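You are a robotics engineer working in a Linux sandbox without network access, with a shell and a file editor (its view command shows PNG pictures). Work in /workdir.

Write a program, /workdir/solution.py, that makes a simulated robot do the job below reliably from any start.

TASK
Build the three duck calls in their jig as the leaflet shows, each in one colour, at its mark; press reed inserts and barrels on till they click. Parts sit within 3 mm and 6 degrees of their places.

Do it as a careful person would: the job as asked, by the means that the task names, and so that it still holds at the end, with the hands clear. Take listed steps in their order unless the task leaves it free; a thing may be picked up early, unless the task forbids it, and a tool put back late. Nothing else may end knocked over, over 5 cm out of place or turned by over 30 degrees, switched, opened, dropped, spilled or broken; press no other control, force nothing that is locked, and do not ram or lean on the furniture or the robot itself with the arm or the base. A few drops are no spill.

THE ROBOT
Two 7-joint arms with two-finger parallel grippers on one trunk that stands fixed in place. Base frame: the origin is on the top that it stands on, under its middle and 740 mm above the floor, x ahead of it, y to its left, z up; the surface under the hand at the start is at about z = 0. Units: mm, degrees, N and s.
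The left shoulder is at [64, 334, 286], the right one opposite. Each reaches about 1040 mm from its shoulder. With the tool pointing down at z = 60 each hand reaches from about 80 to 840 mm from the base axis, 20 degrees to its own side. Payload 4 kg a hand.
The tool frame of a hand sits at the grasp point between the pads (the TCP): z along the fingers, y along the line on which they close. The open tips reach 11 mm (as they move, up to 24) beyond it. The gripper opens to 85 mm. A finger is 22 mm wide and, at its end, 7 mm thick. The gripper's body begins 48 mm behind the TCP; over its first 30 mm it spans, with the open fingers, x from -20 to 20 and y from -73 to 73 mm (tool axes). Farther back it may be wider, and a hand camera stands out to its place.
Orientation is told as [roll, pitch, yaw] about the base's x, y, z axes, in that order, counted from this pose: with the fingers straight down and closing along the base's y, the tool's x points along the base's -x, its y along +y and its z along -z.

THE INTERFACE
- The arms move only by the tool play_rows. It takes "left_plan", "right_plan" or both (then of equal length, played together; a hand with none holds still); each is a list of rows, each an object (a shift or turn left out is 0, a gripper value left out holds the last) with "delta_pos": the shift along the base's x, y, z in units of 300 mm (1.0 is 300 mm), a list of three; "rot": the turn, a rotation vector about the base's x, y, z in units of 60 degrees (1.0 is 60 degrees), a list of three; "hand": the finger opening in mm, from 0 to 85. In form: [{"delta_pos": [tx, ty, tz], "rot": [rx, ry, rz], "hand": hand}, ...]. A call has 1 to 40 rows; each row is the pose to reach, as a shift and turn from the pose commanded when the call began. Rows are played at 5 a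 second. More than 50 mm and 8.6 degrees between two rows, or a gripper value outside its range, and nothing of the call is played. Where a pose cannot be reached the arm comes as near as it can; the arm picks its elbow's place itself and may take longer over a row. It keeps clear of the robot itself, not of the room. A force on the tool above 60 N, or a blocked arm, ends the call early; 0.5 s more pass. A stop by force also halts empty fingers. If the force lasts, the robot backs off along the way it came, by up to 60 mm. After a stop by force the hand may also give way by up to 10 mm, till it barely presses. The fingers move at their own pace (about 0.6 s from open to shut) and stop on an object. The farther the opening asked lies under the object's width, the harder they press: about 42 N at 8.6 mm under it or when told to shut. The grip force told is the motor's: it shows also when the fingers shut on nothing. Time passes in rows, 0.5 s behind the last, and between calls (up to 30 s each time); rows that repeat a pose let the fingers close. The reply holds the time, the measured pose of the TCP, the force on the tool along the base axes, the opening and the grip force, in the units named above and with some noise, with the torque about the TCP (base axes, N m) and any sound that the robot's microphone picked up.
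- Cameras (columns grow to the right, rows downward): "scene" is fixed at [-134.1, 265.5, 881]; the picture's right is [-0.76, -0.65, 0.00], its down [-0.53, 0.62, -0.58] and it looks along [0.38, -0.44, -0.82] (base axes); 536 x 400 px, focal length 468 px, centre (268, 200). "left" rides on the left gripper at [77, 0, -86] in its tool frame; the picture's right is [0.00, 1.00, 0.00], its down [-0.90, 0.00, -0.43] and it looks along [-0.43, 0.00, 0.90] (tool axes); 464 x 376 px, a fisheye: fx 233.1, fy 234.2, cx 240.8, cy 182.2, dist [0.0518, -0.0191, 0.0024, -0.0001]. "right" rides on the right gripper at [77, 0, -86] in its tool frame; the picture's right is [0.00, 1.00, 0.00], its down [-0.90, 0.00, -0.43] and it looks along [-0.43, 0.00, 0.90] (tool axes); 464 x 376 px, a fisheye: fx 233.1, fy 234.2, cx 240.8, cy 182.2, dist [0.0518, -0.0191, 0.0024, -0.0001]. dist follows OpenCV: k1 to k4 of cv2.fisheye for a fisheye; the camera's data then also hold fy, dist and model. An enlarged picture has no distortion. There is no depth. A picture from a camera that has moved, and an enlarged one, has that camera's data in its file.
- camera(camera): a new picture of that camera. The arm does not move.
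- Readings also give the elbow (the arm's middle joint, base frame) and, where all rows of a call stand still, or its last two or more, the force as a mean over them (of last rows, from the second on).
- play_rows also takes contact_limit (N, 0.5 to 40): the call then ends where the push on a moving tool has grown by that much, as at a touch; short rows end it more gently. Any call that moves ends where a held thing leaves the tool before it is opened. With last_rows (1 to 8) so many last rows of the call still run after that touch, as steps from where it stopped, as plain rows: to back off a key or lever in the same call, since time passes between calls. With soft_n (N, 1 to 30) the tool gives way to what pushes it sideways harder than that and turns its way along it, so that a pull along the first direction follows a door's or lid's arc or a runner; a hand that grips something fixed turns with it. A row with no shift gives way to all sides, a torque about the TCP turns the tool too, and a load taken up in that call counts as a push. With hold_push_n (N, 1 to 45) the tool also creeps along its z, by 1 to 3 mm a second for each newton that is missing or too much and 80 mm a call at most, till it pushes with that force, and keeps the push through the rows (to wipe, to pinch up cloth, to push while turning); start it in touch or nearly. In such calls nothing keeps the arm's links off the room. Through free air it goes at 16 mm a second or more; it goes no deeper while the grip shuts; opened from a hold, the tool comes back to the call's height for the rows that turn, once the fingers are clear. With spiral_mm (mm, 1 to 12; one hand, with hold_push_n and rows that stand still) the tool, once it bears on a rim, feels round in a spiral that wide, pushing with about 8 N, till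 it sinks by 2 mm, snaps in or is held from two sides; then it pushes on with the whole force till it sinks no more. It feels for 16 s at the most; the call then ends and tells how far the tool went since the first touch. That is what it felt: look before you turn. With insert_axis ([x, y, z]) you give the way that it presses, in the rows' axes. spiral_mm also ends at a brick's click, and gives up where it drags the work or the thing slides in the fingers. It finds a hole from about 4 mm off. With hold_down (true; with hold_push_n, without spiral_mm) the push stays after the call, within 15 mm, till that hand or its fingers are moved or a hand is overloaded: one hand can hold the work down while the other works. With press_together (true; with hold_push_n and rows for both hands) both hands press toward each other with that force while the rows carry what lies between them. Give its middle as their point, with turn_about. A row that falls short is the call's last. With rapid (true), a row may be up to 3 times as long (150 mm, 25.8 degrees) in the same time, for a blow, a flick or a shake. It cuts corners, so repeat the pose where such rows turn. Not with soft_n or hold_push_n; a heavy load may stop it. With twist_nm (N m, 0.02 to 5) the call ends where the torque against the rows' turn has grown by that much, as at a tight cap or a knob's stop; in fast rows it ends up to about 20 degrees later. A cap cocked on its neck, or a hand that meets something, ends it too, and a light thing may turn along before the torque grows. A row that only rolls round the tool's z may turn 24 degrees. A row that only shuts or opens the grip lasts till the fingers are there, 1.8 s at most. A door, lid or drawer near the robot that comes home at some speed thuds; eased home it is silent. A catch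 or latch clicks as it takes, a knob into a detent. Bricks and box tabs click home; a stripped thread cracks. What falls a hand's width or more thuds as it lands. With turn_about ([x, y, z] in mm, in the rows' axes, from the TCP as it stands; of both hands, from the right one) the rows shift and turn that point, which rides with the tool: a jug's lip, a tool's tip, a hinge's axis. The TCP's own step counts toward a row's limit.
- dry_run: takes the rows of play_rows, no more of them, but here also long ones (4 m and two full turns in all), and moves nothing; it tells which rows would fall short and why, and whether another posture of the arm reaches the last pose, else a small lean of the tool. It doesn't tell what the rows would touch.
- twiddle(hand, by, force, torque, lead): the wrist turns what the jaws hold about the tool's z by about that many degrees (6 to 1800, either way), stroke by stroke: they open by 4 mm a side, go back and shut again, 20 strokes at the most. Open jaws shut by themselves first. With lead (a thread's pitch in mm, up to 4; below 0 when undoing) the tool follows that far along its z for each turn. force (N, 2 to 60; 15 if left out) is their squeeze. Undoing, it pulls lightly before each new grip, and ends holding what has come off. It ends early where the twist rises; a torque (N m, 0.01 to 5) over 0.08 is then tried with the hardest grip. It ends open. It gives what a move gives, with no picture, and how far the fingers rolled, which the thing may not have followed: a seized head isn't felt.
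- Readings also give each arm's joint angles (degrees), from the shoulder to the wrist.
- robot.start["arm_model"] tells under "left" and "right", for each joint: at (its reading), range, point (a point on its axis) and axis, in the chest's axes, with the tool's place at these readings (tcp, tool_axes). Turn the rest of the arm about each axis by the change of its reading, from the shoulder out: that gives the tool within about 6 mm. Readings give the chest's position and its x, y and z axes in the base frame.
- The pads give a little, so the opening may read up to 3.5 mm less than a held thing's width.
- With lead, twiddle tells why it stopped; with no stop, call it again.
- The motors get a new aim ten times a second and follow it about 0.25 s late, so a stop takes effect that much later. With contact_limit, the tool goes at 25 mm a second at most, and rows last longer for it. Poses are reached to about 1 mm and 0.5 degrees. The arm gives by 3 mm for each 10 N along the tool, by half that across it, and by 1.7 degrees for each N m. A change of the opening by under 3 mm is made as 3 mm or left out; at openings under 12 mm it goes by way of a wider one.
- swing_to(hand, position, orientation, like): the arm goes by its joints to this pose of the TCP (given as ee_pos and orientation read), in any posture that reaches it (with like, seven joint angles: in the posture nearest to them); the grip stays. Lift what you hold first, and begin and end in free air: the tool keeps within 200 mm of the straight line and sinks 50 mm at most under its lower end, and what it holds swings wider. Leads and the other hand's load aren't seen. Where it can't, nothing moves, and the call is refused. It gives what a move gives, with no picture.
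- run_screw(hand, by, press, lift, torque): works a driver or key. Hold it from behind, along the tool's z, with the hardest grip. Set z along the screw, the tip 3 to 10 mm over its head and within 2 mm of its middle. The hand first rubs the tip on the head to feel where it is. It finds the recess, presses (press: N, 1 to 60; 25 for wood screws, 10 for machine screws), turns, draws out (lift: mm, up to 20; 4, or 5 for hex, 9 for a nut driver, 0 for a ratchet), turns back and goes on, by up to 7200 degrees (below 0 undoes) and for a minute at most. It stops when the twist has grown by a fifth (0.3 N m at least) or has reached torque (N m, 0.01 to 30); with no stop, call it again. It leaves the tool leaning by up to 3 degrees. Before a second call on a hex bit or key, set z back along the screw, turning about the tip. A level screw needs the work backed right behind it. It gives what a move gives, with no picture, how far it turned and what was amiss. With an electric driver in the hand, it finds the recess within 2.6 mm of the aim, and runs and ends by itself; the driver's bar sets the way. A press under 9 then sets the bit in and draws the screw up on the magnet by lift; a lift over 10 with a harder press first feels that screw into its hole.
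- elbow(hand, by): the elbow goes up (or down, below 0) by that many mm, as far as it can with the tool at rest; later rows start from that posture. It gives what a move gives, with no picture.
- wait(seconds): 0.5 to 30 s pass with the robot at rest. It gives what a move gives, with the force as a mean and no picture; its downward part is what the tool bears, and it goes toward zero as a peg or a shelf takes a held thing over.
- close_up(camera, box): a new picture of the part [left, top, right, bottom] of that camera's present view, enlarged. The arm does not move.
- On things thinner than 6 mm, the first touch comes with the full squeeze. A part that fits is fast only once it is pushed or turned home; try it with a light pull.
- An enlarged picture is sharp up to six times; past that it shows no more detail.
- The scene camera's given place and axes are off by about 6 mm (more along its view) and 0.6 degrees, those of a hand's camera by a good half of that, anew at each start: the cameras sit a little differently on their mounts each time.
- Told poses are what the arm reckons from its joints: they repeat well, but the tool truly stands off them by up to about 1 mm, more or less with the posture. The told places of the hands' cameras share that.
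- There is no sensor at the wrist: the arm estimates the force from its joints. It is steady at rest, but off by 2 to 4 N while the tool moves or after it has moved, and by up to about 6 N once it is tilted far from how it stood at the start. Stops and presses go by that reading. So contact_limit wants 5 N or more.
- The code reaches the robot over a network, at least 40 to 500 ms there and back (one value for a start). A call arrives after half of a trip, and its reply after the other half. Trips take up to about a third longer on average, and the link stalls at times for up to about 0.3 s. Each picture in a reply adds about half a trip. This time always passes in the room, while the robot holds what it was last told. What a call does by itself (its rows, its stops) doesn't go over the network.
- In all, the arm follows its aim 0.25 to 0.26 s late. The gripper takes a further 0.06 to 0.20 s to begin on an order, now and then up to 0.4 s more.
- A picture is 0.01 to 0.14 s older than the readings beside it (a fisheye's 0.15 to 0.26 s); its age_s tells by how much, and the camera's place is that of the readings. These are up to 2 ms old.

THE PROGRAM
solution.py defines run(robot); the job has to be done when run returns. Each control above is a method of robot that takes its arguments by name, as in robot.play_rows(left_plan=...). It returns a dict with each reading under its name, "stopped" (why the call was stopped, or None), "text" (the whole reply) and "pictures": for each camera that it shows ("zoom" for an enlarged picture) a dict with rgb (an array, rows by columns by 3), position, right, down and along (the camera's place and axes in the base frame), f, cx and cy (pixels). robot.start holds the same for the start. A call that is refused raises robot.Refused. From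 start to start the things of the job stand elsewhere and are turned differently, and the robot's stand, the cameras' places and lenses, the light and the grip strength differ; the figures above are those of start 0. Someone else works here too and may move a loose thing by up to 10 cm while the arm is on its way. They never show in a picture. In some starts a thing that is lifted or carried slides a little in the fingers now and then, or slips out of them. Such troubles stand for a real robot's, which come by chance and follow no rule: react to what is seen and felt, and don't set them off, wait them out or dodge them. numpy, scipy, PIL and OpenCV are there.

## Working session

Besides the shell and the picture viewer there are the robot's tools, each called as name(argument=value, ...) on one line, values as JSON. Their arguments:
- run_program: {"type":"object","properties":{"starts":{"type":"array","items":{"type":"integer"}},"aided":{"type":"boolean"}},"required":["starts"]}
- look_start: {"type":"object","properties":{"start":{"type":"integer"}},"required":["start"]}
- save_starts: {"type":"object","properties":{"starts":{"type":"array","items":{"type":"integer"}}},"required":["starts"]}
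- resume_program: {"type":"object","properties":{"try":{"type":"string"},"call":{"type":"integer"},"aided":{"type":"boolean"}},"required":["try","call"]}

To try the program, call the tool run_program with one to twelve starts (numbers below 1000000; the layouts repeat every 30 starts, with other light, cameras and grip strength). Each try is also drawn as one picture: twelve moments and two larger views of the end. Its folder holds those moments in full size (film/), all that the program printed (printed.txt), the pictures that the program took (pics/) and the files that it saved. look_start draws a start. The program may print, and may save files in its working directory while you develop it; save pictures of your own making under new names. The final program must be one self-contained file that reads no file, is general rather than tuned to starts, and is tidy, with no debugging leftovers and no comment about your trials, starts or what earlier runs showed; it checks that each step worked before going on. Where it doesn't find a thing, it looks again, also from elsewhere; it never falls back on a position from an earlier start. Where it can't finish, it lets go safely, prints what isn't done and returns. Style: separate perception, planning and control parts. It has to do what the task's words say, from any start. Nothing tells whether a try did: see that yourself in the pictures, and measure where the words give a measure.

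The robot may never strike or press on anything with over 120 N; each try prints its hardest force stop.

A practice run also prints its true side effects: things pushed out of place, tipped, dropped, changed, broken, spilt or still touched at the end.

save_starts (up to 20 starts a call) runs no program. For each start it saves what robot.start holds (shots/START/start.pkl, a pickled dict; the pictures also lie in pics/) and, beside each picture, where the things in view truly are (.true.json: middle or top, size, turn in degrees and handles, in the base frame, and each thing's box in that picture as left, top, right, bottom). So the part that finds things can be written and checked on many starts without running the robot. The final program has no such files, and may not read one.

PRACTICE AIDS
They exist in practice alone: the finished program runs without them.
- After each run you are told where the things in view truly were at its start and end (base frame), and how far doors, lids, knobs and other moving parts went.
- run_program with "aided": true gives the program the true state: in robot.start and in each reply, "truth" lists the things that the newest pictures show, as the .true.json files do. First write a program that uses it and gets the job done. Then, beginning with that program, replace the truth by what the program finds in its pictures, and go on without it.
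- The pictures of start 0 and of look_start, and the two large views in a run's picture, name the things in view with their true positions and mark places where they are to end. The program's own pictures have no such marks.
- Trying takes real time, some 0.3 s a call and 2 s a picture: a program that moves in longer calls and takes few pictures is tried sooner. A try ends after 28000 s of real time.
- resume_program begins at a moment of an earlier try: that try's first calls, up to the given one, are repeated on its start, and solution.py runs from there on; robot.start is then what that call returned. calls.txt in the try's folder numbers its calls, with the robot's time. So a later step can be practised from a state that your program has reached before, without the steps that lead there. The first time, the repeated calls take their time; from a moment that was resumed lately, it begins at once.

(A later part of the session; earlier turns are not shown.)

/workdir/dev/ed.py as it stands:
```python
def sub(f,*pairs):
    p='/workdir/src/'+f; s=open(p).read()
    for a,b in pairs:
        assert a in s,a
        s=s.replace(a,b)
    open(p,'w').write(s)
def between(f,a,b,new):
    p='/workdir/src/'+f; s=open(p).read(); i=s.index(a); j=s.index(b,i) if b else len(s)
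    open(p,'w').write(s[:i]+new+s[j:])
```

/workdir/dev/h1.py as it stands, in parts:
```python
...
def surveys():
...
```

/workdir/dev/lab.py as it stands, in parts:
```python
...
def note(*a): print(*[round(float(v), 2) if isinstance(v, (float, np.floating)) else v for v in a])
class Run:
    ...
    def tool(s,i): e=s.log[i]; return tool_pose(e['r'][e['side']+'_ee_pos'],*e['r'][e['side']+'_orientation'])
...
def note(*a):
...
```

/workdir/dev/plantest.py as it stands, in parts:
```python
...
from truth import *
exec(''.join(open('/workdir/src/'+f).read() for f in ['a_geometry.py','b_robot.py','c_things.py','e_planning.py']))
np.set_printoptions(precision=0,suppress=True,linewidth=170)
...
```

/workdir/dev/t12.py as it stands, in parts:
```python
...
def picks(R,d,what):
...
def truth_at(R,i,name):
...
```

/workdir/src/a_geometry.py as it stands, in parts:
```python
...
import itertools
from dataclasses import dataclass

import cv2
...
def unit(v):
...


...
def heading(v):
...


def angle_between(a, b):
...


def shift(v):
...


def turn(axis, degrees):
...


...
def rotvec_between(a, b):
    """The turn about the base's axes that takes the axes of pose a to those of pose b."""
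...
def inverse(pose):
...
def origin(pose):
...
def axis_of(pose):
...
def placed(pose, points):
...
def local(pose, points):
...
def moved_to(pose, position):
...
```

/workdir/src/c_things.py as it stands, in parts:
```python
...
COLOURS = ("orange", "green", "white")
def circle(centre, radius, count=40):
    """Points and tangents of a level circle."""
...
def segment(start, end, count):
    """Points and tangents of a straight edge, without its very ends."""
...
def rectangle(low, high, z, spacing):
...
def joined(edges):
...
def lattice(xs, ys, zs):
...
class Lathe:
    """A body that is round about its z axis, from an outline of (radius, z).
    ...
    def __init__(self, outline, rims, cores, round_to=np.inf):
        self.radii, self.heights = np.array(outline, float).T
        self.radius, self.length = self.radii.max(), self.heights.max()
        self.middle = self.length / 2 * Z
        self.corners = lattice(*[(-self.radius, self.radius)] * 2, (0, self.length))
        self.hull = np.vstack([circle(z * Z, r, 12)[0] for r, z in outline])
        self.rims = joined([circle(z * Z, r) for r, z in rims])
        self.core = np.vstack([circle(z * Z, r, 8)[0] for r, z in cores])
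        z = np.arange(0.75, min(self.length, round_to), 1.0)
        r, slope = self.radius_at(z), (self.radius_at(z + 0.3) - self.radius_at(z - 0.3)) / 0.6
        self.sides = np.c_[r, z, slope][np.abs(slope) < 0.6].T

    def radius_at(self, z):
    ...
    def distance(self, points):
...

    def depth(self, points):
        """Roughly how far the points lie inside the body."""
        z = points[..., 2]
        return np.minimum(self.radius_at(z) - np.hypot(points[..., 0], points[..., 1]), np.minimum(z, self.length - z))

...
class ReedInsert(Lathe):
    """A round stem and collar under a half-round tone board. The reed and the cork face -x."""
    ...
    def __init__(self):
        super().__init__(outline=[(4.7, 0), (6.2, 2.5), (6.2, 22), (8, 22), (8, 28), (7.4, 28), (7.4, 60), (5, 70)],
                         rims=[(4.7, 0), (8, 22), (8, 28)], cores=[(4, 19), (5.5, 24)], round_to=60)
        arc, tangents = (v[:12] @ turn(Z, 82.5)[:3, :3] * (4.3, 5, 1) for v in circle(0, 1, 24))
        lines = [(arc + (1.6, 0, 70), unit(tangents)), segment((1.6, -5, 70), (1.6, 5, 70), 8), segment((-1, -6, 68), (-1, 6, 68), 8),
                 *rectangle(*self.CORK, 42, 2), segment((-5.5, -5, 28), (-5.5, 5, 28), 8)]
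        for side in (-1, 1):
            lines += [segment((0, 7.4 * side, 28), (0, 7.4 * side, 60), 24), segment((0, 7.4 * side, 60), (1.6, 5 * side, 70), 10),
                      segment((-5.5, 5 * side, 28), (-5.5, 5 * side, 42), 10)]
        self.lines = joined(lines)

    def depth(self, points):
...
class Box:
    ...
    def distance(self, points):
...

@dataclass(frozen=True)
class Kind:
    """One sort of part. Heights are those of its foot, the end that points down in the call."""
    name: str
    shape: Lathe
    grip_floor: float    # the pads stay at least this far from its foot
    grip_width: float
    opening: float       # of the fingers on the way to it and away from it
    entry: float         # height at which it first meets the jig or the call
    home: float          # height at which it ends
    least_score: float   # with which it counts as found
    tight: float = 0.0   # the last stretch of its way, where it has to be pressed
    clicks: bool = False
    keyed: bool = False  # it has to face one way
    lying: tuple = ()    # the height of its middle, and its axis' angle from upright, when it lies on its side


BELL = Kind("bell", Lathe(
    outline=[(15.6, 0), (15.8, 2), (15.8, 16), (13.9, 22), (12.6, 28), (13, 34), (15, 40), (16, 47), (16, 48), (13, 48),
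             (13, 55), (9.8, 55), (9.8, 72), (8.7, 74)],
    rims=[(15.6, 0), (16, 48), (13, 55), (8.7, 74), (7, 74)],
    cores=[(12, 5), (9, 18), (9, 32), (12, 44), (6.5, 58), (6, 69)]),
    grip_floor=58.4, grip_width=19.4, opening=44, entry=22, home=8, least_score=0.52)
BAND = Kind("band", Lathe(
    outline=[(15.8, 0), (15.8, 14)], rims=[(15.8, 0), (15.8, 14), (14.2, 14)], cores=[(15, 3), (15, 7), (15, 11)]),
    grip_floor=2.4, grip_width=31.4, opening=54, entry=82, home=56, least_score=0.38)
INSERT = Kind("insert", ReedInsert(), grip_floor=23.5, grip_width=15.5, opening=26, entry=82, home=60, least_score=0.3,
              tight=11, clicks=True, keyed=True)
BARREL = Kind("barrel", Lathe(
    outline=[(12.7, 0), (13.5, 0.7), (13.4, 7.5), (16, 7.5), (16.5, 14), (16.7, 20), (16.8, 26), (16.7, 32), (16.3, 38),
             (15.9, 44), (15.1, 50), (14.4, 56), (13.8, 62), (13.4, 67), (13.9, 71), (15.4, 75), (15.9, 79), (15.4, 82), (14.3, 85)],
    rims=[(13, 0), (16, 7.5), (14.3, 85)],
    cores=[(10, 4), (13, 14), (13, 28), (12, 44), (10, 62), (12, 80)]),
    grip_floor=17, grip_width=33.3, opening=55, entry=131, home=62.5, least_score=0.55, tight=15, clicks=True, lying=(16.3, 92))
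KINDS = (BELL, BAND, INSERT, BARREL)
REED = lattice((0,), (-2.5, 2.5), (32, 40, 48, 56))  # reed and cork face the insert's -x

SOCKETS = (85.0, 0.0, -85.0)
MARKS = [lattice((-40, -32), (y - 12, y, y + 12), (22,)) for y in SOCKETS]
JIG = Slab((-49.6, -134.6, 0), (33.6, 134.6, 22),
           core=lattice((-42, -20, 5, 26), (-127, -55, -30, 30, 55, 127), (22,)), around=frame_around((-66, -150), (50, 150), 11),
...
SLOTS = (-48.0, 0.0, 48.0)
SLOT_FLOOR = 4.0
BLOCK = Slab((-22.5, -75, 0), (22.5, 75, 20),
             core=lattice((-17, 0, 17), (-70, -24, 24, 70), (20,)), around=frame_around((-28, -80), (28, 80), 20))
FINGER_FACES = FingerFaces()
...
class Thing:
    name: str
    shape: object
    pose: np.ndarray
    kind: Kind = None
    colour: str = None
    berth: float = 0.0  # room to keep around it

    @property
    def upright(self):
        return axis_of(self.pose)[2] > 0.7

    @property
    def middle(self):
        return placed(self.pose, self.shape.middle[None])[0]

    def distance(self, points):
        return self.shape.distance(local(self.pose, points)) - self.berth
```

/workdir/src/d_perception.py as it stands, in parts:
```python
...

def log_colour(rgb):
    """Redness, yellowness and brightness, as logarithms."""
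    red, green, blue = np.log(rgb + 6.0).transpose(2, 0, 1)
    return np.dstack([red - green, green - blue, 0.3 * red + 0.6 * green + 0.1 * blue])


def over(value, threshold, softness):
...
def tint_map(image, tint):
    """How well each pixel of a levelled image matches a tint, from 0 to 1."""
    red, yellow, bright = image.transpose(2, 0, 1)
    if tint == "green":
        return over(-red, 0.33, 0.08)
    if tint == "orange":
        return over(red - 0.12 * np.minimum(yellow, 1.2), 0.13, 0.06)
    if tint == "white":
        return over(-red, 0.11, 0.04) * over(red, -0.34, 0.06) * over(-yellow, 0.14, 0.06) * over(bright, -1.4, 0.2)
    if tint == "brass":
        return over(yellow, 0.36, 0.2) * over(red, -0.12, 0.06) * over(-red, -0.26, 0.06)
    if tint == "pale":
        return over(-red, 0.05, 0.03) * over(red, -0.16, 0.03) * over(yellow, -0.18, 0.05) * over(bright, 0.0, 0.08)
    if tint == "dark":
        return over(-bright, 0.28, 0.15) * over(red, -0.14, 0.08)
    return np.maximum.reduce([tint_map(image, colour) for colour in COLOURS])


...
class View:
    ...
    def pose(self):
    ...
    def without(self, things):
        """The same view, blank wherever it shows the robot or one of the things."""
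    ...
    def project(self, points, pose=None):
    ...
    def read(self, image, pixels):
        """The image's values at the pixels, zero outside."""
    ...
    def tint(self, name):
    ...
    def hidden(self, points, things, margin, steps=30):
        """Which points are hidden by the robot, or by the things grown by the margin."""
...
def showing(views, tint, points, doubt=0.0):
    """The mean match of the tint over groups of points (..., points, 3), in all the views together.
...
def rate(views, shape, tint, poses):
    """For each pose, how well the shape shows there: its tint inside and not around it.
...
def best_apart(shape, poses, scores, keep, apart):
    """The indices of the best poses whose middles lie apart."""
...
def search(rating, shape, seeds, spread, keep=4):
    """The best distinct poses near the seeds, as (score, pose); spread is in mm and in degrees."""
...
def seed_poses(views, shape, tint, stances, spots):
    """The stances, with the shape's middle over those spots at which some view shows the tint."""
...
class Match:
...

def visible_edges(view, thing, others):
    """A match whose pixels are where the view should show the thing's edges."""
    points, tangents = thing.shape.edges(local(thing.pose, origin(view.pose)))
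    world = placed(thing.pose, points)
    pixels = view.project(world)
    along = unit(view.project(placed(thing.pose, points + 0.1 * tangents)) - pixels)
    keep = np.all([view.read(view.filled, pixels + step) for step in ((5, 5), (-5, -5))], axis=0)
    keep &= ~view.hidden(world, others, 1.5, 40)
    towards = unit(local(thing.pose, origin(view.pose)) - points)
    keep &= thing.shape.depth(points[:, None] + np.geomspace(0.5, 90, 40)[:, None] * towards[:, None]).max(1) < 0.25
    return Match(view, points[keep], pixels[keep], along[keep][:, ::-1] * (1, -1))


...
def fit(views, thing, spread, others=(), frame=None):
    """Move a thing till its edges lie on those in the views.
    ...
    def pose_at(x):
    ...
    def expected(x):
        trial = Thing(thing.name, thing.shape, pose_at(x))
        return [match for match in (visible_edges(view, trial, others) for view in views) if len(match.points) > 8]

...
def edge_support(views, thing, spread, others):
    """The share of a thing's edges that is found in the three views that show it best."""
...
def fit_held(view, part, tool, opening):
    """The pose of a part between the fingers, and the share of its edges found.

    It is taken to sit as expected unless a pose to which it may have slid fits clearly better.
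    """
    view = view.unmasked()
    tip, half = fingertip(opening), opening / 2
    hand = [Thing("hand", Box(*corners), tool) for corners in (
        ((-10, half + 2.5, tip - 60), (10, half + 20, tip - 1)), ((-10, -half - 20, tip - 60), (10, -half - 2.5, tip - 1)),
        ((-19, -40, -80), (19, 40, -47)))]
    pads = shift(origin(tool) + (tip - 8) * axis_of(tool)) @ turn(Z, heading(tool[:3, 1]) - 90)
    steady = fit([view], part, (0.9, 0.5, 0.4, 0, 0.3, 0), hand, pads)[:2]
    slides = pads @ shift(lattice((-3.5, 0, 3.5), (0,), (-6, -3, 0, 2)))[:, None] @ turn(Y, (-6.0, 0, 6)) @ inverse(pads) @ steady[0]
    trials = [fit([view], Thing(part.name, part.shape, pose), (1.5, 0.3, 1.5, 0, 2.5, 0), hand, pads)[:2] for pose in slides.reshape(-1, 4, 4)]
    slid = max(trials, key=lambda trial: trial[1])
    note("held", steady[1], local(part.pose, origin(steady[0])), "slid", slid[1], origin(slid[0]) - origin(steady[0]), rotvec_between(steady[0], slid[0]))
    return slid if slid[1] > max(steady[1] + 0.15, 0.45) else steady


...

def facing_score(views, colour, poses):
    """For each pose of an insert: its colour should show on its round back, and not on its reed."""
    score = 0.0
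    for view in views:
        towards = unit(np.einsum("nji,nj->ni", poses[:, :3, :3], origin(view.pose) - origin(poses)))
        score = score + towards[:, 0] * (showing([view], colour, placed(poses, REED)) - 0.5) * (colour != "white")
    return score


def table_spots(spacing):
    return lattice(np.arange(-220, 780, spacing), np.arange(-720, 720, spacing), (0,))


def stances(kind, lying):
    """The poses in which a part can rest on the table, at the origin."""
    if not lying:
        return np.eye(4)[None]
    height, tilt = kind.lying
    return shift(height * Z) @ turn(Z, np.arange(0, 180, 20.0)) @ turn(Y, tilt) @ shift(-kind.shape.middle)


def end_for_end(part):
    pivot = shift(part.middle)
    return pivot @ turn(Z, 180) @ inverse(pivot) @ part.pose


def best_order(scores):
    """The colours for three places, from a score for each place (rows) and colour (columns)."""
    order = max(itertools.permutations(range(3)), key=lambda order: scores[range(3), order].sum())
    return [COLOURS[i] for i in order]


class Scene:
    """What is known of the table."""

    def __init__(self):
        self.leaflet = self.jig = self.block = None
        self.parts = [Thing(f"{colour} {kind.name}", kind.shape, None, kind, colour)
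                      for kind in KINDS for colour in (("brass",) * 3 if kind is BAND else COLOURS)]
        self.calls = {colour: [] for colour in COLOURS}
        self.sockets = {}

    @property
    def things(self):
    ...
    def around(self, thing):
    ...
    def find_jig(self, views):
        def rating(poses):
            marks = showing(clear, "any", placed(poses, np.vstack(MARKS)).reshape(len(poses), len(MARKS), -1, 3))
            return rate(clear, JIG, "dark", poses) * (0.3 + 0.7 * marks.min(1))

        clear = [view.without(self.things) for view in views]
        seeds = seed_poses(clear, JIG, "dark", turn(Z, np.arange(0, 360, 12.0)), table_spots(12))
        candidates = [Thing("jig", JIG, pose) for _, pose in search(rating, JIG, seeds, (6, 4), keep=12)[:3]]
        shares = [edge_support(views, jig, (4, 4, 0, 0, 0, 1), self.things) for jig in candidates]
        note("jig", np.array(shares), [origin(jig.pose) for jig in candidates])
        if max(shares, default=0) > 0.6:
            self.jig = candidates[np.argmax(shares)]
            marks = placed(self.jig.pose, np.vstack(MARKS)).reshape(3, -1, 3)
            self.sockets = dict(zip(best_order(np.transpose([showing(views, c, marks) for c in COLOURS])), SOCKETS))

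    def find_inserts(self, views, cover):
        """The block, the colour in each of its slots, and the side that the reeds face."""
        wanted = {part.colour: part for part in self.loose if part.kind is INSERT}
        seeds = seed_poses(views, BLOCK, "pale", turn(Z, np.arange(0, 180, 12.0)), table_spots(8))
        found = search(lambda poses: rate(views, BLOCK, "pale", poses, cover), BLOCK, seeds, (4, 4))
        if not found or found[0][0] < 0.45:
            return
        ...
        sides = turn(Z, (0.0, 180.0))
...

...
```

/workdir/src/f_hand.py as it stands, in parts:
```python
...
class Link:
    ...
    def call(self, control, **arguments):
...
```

```bash
cd /workdir/dev; cat > e1.py <<'E'
from ed import *
between('c_things.py',"        lines = [(arc + (1.6","    def depth(self, points):\n        board",
'''        lines = [(arc + (1.6, 0, 70), unit(tangents)), segment((1.6, -5, 70), (1.6, 5, 70), 14), segment((-1, -6, 68), (-1, 6, 68), 20),
                 *rectangle(*self.CORK, 42, 1), segment((-5.5, -5, 28), (-5.5, 5, 28), 8)]
        for side in (-1, 1):
            lines += [segment((0, 7.4 * side, 28), (0, 7.4 * side, 60), 16), segment((0, 7.4 * side, 60), (1.6, 5 * side, 70), 10),
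                      segment((-5.5, 5 * side, 28), (-5.5, 5 * side, 42), 10), segment((-1, 6 * side, 42), (-1, 6 * side, 68), 16)]
        self.lines = joined(lines)
        a, z = np.meshgrid(np.radians(np.linspace(-70, 70, 5)), (32, 38, 44, 50, 56))
        self.patches = {
            "own": np.c_[7.4 * np.cos(a.ravel()), 7.4 * np.sin(a.ravel()), z.ravel()],
            "reed": lattice((-1,), (-3.5, 0, 3.5), (47, 52, 57, 62)),
            "cork": np.vstack([lattice((-5.5,), (-3, 0, 3), (32, 36, 40)), lattice((-3.5,), (-3, 0, 3), (42,)),
                               lattice((-3.5,), (-5, 5), (32, 36, 40))])}

''')
sub('c_things.py',("REED = lattice((0,), (-2.5, 2.5), (32, 40, 48, 56))  # reed and cork face the insert's -x\n",""))
sub('d_perception.py',
("        return over(-red, 0.33, 0.08)\n","        return over(0.4 * np.minimum(yellow, 0.3) - red, 0.29, 0.08)\n"),
("""    if tint == "pale":""","""    if tint == "reed":
        return over(red, -0.22, 0.05) * over(-red, -0.06, 0.05) * over(-yellow, -0.12, 0.08)
    if tint == "cork":
        return over(red, -0.02, 0.06) * over(yellow, 0.15, 0.12)
    if tint == "pale":"""),
("""    towards = unit(local(thing.pose, origin(view.pose)) - points)
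    keep &= thing.shape.depth(points[:, None] + np.geomspace(0.5, 90, 40)[:, None] * towards[:, None]).max(1) < 0.25
""",""),
("""    keep &= ~view.hidden(world, others, 1.5, 40)
""","""    keep &= in_sight(view, thing, points, others)
"""),
("""    world = placed(thing.pose, points)
    pixels = view.project(world)
""","""    pixels = view.project(placed(thing.pose, points))
"""),
("def visible_edges(",'''def in_sight(view, thing, points, others):
    """Which points on a thing (in its own frame) are hidden neither by itself nor by anything else."""
    towards = unit(local(thing.pose, origin(view.pose)) - points)
    free = thing.shape.depth(points[:, None] + np.geomspace(0.5, 90, 40)[:, None] * towards[:, None]).max(1) < 0.25
    return free & ~view.hidden(placed(thing.pose, points), others, 1.5, 40)


def visible_edges('''))
between('d_perception.py','def facing_score(','def table_spots',
'''def likeness(views, part, others):
    """How well the colours that the views show on a part are those that it has there, from 0 to 1."""
    matches = [np.zeros(0)]
    for view, (patch, points) in itertools.product(views, part.shape.patches.items()):
        pixels = view.project(placed(part.pose, points[in_sight(view, part, points, others)]))
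        matches.append(view.read(view.tint(part.colour if patch == "own" else patch), pixels)[view.read(view.filled, pixels) > 0])
    matches = np.concatenate(matches)
    return matches.sum() / 255 / (len(matches) + 2)


''')
sub('c_things.py',("""        z = np.arange(0.75, min""","""        self.patches = {"own": np.vstack([circle(z * Z, self.radius_at(z), 10)[0] for _, z in cores])}
        z = np.arange(0.75, min"""))
E
python3 e1.py; cat > t14.py <<'E'
from t12 import *
for name,R,W in surveys():
    for what in ('pick','done'):
      for n,i in picks(R,name,what):
        if 'insert' not in n: continue
        v=R.view(i); t=truth_at(R,i,n); T=[x for x in R.things(i) if x.name!=n]
        if t is None: continue
        F=[fit([v],Thing('x',t.shape,t.pose@turn(Z,a+9)),(1,1,0,0,0,12),T,shift(origin(t.pose))) for a in range(0,360,30)]
        y=np.array([rotvec_between(t.pose,f[0])[2] for f in F]); s=np.array([f[1] for f in F]); k=np.array([likeness([v],Thing('x',t.shape,f[0],INSERT,t.colour),T) for f in F])
        good=np.abs(y)<40; b=(s+k).argmax()
        print(name[9:],what[0],n[0],'F' if local(t.pose,origin(v.pose))[0]<0 else 'B',f"{y[b]:.1f} {s[b]:.2f}+{k[b]:.2f} /{(s+k)[~good].max():.2f}",end=' | ')
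    print()
E
python3 t14.py | grep -v '^$'
```

```text
2 p o B 2.8 0.73+0.80 /0.92 | 
3 p o F -0.4 0.65+0.94 /1.04 | 3 p g B 0.6 0.65+0.47 /0.50 | 3 p w B 0.5 0.65+0.76 /1.08 | 3 d o F -0.6 0.48+0.94 /0.94 | 3 d g B 0.0 0.51+0.93 /1.05 | 3 d w B -0.9 0.52+0.88 /1.11 | 
5 p o F 0.2 0.61+0.94 /1.15 | 5 p g F 1.3 0.56+0.80 /0.86 | 5 p g F 0.7 0.57+0.83 /0.91 | 5 d o F -1.4 0.53+0.94 /1.06 | 
7 p o B 6.1 0.73+0.84 /0.95 | 7 p g B -4.0 0.65+0.77 /0.48 | 7 d o B -1.3 0.55+0.92 /1.20 | 
11 p o F -1.3 0.56+0.94 /1.01 | 11 p g F 0.1 0.53+0.94 /0.83 | 11 p w B -0.2 0.63+0.50 /0.87 | 11 d o F -1.6 0.47+0.94 /1.12 | 11 d g F -0.9 0.44+0.94 /1.00 | 11 d w B -0.7 0.43+0.87 /0.95 | 
13 p o F 2.5 0.50+0.94 /1.01 | 13 p g B 0.2 0.67+0.71 /0.51 | 13 p w B -0.3 0.57+0.57 /0.94 | 13 d o F 0.0 0.45+0.94 /1.00 | 13 d g B -0.6 0.47+0.93 /1.22 | 13 d w B 2.2 0.43+0.87 /0.96 | 
16 p o B 1.3 0.70+0.79 /0.96 | 16 p g B -21.8 0.65+0.84 /0.55 | 16 d o B 0.0 0.45+0.92 /0.88 | 
```

```bash
cd /workdir/dev; cat > e1.py <<'E'
from ed import *
between('c_things.py','@dataclass(frozen=True)\nclass Kind','SOCKETS = ',
'''@dataclass(frozen=True)
class Kind:
    """One sort of part. Heights are those of its foot, the end that points down in the call."""
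    name: str
    shape: Lathe
    grip_floor: float    # the pads stay at least this far from its foot
    grip_width: float
    opening: float       # of the fingers on the way to it and away from it
    entry: float         # height at which it first meets the jig or the call
    home: float          # height at which it ends
    lying: tuple         # on its side: the height of its middle, and its axis' angle from upright
    ledges: tuple = ()   # heights at which it can come to rest on the way down
    tight: float = 0.0   # the last stretch of its way, where it has to be pressed till it clicks
    keyed: bool = False  # it has to face one way

    @property
    def clicks(self):
        return self.tight > 0


BELL = Kind("bell", Lathe(
    outline=[(15.6, 0), (15.8, 2), (15.8, 16), (13.9, 22), (12.6, 28), (13, 34), (15, 40), (16, 47), (16, 48), (13, 48),
             (13, 55), (9.8, 55), (9.8, 72), (8.7, 74)],
    rims=[(15.6, 0), (16, 48), (13, 55), (8.7, 74), (7, 74)],
    cores=[(12, 5), (9, 18), (9, 32), (12, 44), (6.5, 58), (6, 69)]),
    grip_floor=58.4, grip_width=19.4, opening=44, entry=22, home=8, lying=(15.9, 90), ledges=(8, 22))
BAND = Kind("band", Lathe(
    outline=[(15.8, 0), (15.8, 14)], rims=[(15.8, 0), (14.2, 0), (15.8, 14), (14.2, 14)], cores=[(15, 3), (15, 7), (15, 11)]),
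    grip_floor=2.4, grip_width=31.4, opening=54, entry=82, home=56, lying=(15.8, 90), ledges=(56, 63, 82))
INSERT = Kind("insert", ReedInsert(), grip_floor=23.5, grip_width=15.5, opening=26, entry=82, home=60, lying=(7.6, 93),
              ledges=(82,), tight=11, keyed=True)
BARREL = Kind("barrel", Lathe(
    outline=[(12.7, 0), (13.5, 0.7), (13.4, 7.5), (16, 7.5), (16.5, 14), (16.7, 20), (16.8, 26), (16.7, 32), (16.3, 38),
             (15.9, 44), (15.1, 50), (14.4, 56), (13.8, 62), (13.4, 67), (13.9, 71), (15.4, 75), (15.9, 79), (15.4, 82), (14.3, 85)],
    rims=[(13, 0), (16, 7.5), (14.3, 85)],
    cores=[(10, 4), (13, 14), (13, 28), (12, 44), (10, 62), (12, 80)]),
    grip_floor=17, grip_width=33.3, opening=55, entry=131, home=62.5, lying=(16.3, 92), tight=15)
KINDS = (BELL, BAND, INSERT, BARREL)

''')
sub('c_things.py',("rims=[(15.8, 0), (14.2, 0), (15.8, 14)","rims=[(15.8, 0), (15.8, 14)"),
("cores=[(4, 19), (5.5, 24)], round_to=60)","cores=[(3.5, 4), (3.5, 11), (3.5, 18), (5, 25), (3, 40), (3, 56)], round_to=60)"),
('''MARKS = [lattice((-40, -32), (y - 12, y, y + 12), (22,)) for y in SOCKETS]
''','''MARK = Box((-44, -17, 21), (-28, 17, 22))
MARKS = np.array([lattice((-40, -32), (y - 12, y, y + 12), (22,)) for y in SOCKETS])
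'''),
("SLOT_FLOOR = 4.0\n","SLOT_FLOOR = 4.0\nCOLLAR = np.vstack([circle(19 * Z, 4, 8)[0], circle(24 * Z, 5.5, 8)[0]])  # of an insert, just above its slot\n"),
("""    berth: float = 0.0  # room to keep around it
""","""    berth: float = 0.0     # room to keep around it
    pressed: bool = False  # it has clicked, or has been pressed as hard as it may be

    def at(self, pose):
        return replace(self, pose=pose)
"""))
sub('a_geometry.py',("from dataclasses import dataclass\n","from dataclasses import dataclass, replace\n"))
sub('d_perception.py',("        trial = Thing(thing.name, thing.shape, pose_at(x))\n","        trial = thing.at(pose_at(x))\n"),
("fit([view], Thing(part.name, part.shape, pose), (1.5","fit([view], part.at(pose), (1.5"),
("placed(poses, np.vstack(MARKS)).reshape(len(poses), len(MARKS), -1, 3)","placed(poses[:, None], MARKS)"),
("""            marks = placed(self.jig.pose, np.vstack(MARKS)).reshape(3, -1, 3)
""","""            marks = placed(self.jig.pose, MARKS)
"""))
between('d_perception.py','def stances(','def best_order',
'''def stances(kind, lying):
    """The poses in which a part can rest on the table, with its middle over the origin."""
    if not lying:
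        return np.eye(4)[None]
    height, tilt = kind.lying
    return shift(height * Z) @ turn(Z, np.arange(0, 360, 20.0)) @ turn(Y, tilt) @ shift(-kind.shape.middle)


def variants(part):
    """The poses of a part that fill about the same room: end for end, and turned about its axis."""
    pivot = shift(part.middle)
    ends = pivot @ turn(Z, (0.0,) if part.upright or part.kind is BAND else (0.0, 180.0)) @ inverse(pivot) @ part.pose
    return (ends[:, None] @ turn(Z, np.arange(0, 360, 45.0) if part.kind.keyed else np.zeros(1))).reshape(-1, 4, 4)


def fit_part(views, part, others, slide, swivel, lift=0.0, tip=0.0):
    """Fit a part that may be off by these shifts and turns. Returns a score, from 0 to 2, and its pose."""
    roll = 3 * swivel * part.kind.keyed
    turns = (tip, tip, roll) if part.upright else (roll, tip, swivel)
    frame = shift(part.middle) @ turn(Z, heading(axis_of(part.pose)))
    pose, share, _ = fit(views, part, (slide, slide, lift, *turns), others, frame)
    return 1.5 * share + 0.5 * likeness(views, part.at(pose), others), pose


def best_of(found):
    return max(found, key=lambda item: item[0], default=(0.0, None))


''')
between('d_perception.py','    def find_inserts(',None,
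'''    def place_of(self, part):
        """The colour of the call on which a part stands, however far from home; or None."""
        for colour in COLOURS:
            near = np.hypot(*origin(part.pose - self.home(part.kind, colour))[:2]) < 7
            if near and part.upright and part.colour in (colour, "brass") and len(self.calls[colour]) == KINDS.index(part.kind):
                return colour
        return None

    def is_home(self, part):
        colour = self.place_of(part)
        if colour is None or part.kind.clicks and not part.pressed:
            return False
        home = self.home(part.kind, colour)
        off, turned = origin(part.pose - home), np.abs(rotvec_between(home, part.pose)[2]) * part.kind.keyed
        note("home?", off, angle_between(axis_of(part.pose), Z), turned)
        return np.hypot(*off[:2]) < 2.6 and abs(off[2]) < 2.2 and angle_between(axis_of(part.pose), Z) < 4.5 and turned < 4

    def adopt(self, part):
        """Count a part that is home as part of its call."""
        if self.is_home(part):
            colour = self.place_of(part)
            part.pose = self.home(part.kind, colour)
            self.calls[colour].append(part)

    def cleared(self, views, part=None):
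        """The views without all that is known, but for one part, and could be taken for a part."""
        marks = [Thing("mark", MARK, self.jig.pose @ shift(y * Y)) for y in SOCKETS]
        known = [thing for thing in self.around(part) if thing.kind or thing is self.leaflet]
        return [view.without(known + marks) for view in views]

    def find_block(self, views):
        seeds = seed_poses(views, BLOCK, "pale", turn(Z, np.arange(0, 180, 12.0)), table_spots(8))
        score, pose = best_of(search(lambda poses: rate(views, BLOCK, "pale", poses), BLOCK, seeds, (4, 4)))
        note("block", score)
        self.block = Thing("reed block", BLOCK, pose) if score > 0.4 else None

    def read_block(self, views):
        """From close views of the block: which insert stands in each slot, and how it faces."""
        block, wanted = self.block, {part.colour: part for part in self.loose if part.kind is INSERT}
        block.pose = fit(views, block, (3, 3, 0, 0, 0, 2), self.around(block))[0]
        slots = block.pose @ shift(np.outer(SLOTS, Y) + SLOT_FLOOR * Z)
        scores = np.transpose([showing(views, colour, placed(slots, COLLAR)) for colour in COLOURS])
        note("slots", scores.ravel())
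        for slot, colour in zip(slots, best_order(scores)):
            if colour in wanted:
                part = wanted[colour]
                others, facings = self.around(part), variants(part.at(slot))
                score, pose = best_of(fit_part(views, part.at(facing), others, 0.8, 5) for facing in facings)
                square = min(facings[::4], key=lambda facing: abs(rotvec_between(facing, pose)[2]))
                note("slot", colour, score, origin(pose - slot), rotvec_between(square, pose)[2], heading(pose[:3, 0]))
                if score > SURE:
                    part.pose = moved_to(square, origin(pose)) if abs(rotvec_between(square, pose)[2]) < 4 else pose

    def find_parts(self, views):
        """Find anew the block, and the loose parts that stand or lie on the table as they do at first.

        The others are left without a pose.
        """
        for part in self.loose:
            part.pose = None
        self.block = None
        clear, known, candidates = self.cleared(views), self.things, []
        self.find_block(clear)
        for part in {part.name: part for part in self.loose if part.kind is not INSERT}.values():
            lying = part.kind is BARREL
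            seeds = seed_poses(clear, part.shape, part.colour, stances(part.kind, lying)[:9], table_spots(8 if lying else 5))
            seeds = seeds[self.jig.distance(placed(seeds, part.shape.middle[None])[:, 0] * (1, 1, 0)) > 8]
            found = search(lambda poses: rate(clear, part.shape, part.colour, poses), part.shape, seeds, (3, 7 * lying), keep=8)
            for score, rough in found[:4 if part.kind is BAND else 2]:
                spread = (2.5, 2.5, 0, 0, 0, 3 * lying)
                support, pose = best_of((edge_support(views, part.at(pose), spread, known), pose) for pose in variants(part.at(rough)))
                note(part.name, score, support, origin(pose))
                if score + support > 1.12:
                    candidates.append((score + support, part.at(fit(views, part.at(pose), spread, known)[0])))
        for _, found in sorted(candidates, key=lambda candidate: -candidate[0]):
            part = next((part for part in self.loose if part.name == found.name and part.pose is None), None)
            if part and all(thing.distance(found.middle[None])[0] > 2 for thing in self.things):
                part.pose = found.pose

    def resting_poses(self, clear, part, spots, keep):
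        """The best poses, by tint, of a part that stands or lies over the spots, on the table or on something."""
        low = np.concatenate([stances(part.kind, False), stances(part.kind, True)])
        tops = [thing.distance(spots + 10 * Z) < 20 for thing in (self.jig, self.block) if thing]
        seeds = np.concatenate([seed_poses(clear, part.shape, part.colour, low, spots),
                                seed_poses(clear, part.shape, part.colour, shift(21 * Z) @ low, spots[np.any(tops, axis=0)])])
        upright = axis_of(seeds)[:, 2] > 0.7
        found = [item for group in (seeds[upright], seeds[~upright])
                 for item in search(lambda poses: rate(clear, part.shape, part.colour, poses), part.shape, group, (3, 7), keep)]
        return sorted(found, key=lambda item: -item[0])

    def seated_poses(self, part):
        """The poses of a part on the calls that it may be on, from home upwards."""
        kind = part.kind
        rises = shift(np.outer(np.arange(0, min(kind.entry - kind.home, 30), 6), Z))
        return [pose for colour, call in self.calls.items() if part.colour in (colour, "brass") and len(call) == KINDS.index(kind)
                for pose in rises @ self.home(kind, colour)]

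    def likely_places(self, views, part):
        """Where a part that has strayed is worth a close look, the likeliest place first."""
        found = self.resting_poses(self.cleared(views, part), part, table_spots(7), 6)
        found += [(0.6 * likeness(views, part.at(pose), self.around(part)), pose) for pose in self.seated_poses(part)]
        if not found:
            return []
        scores, poses = (np.array(column) for column in zip(*found))
        best = [i for i in best_apart(part.shape, poses, scores, 4, 40) if scores[i] > 0.15]
        note("likely", part.name, [(round(float(scores[i]), 2), part.at(poses[i]).middle.round()) for i in best])
        return [part.at(poses[i]).middle for i in best]

    def examine(self, views, part, place):
        """Find a part, however it stands or lies, in close views of a place. Returns whether it is there."""
        others = self.around(part)
        spots = place * (1, 1, 0) + lattice(*[np.arange(-32, 33, 4)] * 2, (0,))
        found = self.resting_poses(self.cleared(views, part), part, spots, 4)
        rough = [pose for score, pose in found[:4] if score > 0.5 * found[0][0]]
        rough += [pose for pose in self.seated_poses(part) if np.hypot(*(origin(pose) - place)[:2]) < 30]
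        trials = [part.at(pose) for pose in rough for pose in variants(part.at(pose))]
        trials = sorted(trials, key=lambda trial: -likeness(views, trial, others))[:24]
        fits = sorted((fit_part(views, trial, others, 3, 6, 2.5, 3) for trial in trials), key=lambda item: -item[0])[:3]
        fits += [fit_part(views, part.at(pose), others, 3, 5, 5, 10) for _, pose in fits]
        score, pose = best_of(fit_part(views, part.at(pose), others, 1, 2, 1, 2) for _, pose in fits)
        note("examine", part.name, np.array([f[0] for f in found[:4]]), np.array([f[0] for f in fits]), score, pose is not None and (part.at(pose).middle, axis_of(pose), pose[:3, 0]))
        if score < SURE:
            return False
        upside_down = part.kind is BAND and axis_of(pose)[2] < 0
        part.pose = pose @ shift(part.shape.length * Z) @ turn(X, 180) if upside_down else pose
        return True

    def find_near(self, view, part):
        """Look for a part close to where it was, and update its pose. Returns whether it shows there."""
        others, swivel = self.around(part), 0.4 if part.upright else 2.5
        seeds = shift(lattice(*[np.arange(-15, 16, 2.5)] * 2, (0,))) @ part.pose
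        found = search(lambda poses: rate([view], part.shape, part.colour, poses), part.shape, seeds, (1.5, 4 * (not part.upright)), 2)
        rough = [part.pose, *(pose for _, pose in found)]
        score, pose = best_of(fit_part([view], part.at(pose), others, 2.5, swivel) for pose in rough)
        if part.kind is BARREL and not part.upright:
            other_score, other_pose = fit_part([view], part.at(variants(part.at(pose))[1]), others, 2.5, swivel)
            note("other end", other_score)
            score, pose = best_of([(score, pose), (other_score - 0.1, other_pose)])
        note("near", part.name, score, origin(pose - part.pose), rotvec_between(part.pose, pose))
        part.pose = pose
        return score > LIKELY

    def confirm(self, view, part):
        """Whether a part that has just been put home shows there, rather than higher up or turned."""
        others = self.around(part)
        score, pose = fit_part([view], part, others, 1, 1.5)
        raised = max(fit_part([view], part.at(shift(rise * Z) @ part.pose), others, 1, 1.5, 1.5, 3)[0] for rise in (6, 11))
        note("done", score, raised, origin(pose - part.pose), rotvec_between(part.pose, pose))
        return score > max(LIKELY, raised - 0.05) and self.is_home(part.at(pose))
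''')
sub('d_perception.py',("def log_colour(rgb):","SURE = 0.9     # score of a fit that shows a part beyond doubt\nLIKELY = 0.65  # score that is enough where the part is expected\n\n\ndef log_colour(rgb):"))
E
python3 e1.py; cat > t15.py <<'E'
from t12 import *
import lab
out={}
def cap(*a):
    if a[0] in('done','near','other end'): cur[a[0]]=a[1:]
lab.note=cap
for name,R,W in surveys():
    for what in ('pick','done'):
      for n,i in picks(R,name,what):
        v=R.view(i); T=R.things(i); S=Scene(); S.leaflet,S.jig=T[:2]; S.parts=T[2:]; S.sockets=dict(zip(COLOURS,SOCKETS)); cur={}
        c=[t for t in T if t.name==n]
        if not c: continue
        t=min(c,key=lambda t:np.linalg.norm(t.middle-origin(R.tool(i)@shift(80*Z))))
        if what=='pick':
            S.find_near(v,t); out.setdefault(('pick',t.kind.name),[]).append(cur['near'][1])
            if 'other end' in cur: out.setdefault(('pick','margin'),[]).append(cur['near'][1]-cur['other end'][0])
            t.pose=shift((24,-10,0))@t.pose; out.setdefault(('away',t.kind.name),[]).append(fit_part([v],t,S.around(t),2.5,1)[0])
        else:
            S.confirm(v,t); d=cur['done']; out.setdefault(('done',t.kind.name),[]).append(d[0]); out.setdefault(('done-raised',t.kind.name),[]).append(d[0]-d[1]); out.setdefault(('done off',t.kind.name),[]).append(np.hypot(*d[2][:2]))
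            if t.kind is INSERT: out.setdefault(('done','yaw'),[]).append(d[3][2])
for k in sorted(out): a=np.sort(out[k]); print(k,len(a),a[:5],np.median(a).round(2),a[-3:])
E
python3 t15.py
```

```text
('away', 'band') 30 [0. 0. 0. 0. 0.] 0.13 [0.38 0.42 0.52]
('away', 'barrel') 6 [0.16 0.21 0.23 0.24 0.25] 0.23 [0.24 0.25 0.29]
('away', 'bell') 38 [0.04 0.05 0.06 0.06 0.07] 0.14 [0.44 0.44 0.46]
('away', 'insert') 17 [0.   0.08 0.09 0.14 0.24] 0.27 [0.49 0.52 0.57]
('done', 'band') 25 [0.83 0.85 0.92 0.93 0.94] 1.04 [1.17 1.18 1.27]
('done', 'barrel') 6 [0.88 0.93 0.94 1.05 1.07] 1.0 [1.05 1.07 1.22]
('done', 'bell') 32 [0.6  0.86 0.95 1.02 1.11] 1.23 [1.35 1.37 1.37]
('done', 'insert') 12 [0.76 1.02 1.09 1.09 1.11] 1.14 [1.19 1.2  1.28]
('done', 'yaw') 12 [-1.33 -1.27 -0.96 -0.8  -0.57] -0.01 [0.85 1.27 2.04]
('done off', 'band') 25 [0.2  0.36 0.41 0.43 0.5 ] 0.81 [1.54 1.98 2.13]
('done off', 'barrel') 6 [0.73 1.15 1.45 1.74 1.89] 1.59 [1.74 1.89 2.04]
('done off', 'bell') 32 [0.2  0.34 0.46 0.55 0.55] 1.06 [2.06 2.13 2.29]
('done off', 'insert') 12 [0.58 0.7  0.81 1.17 1.34] 1.58 [2.59 2.83 3.04]
('done-raised', 'band') 25 [-0.55 -0.41 -0.37 -0.3  -0.26] -0.18 [0.   0.1  0.29]
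('done-raised', 'barrel') 6 [-0.62 -0.59 -0.4  -0.33 -0.11] -0.36 [-0.33 -0.11 -0.05]
('done-raised', 'bell') 32 [-0.25 -0.19 -0.18 -0.16 -0.14] -0.03 [0.11 0.11 0.29]
('done-raised', 'insert') 12 [-0.34 -0.28 -0.14  0.05  0.05] 0.05 [0.22 0.26 0.27]
('pick', 'band') 30 [0.   0.93 0.98 0.98 1.03] 1.22 [1.37 1.38 1.4 ]
('pick', 'barrel') 6 [0.88 1.13 1.15 1.39 1.44] 1.27 [1.39 1.44 1.47]
('pick', 'bell') 38 [0.74 0.77 0.83 0.93 0.95] 1.09 [1.22 1.23 1.29]
('pick', 'insert') 17 [0.56 0.79 1.09 1.1  1.19] 1.27 [1.46 1.48 1.5 ]
('pick', 'margin') 6 [0.33 0.37 0.57 0.71 0.81] 0.64 [0.71 0.81 0.86]
```

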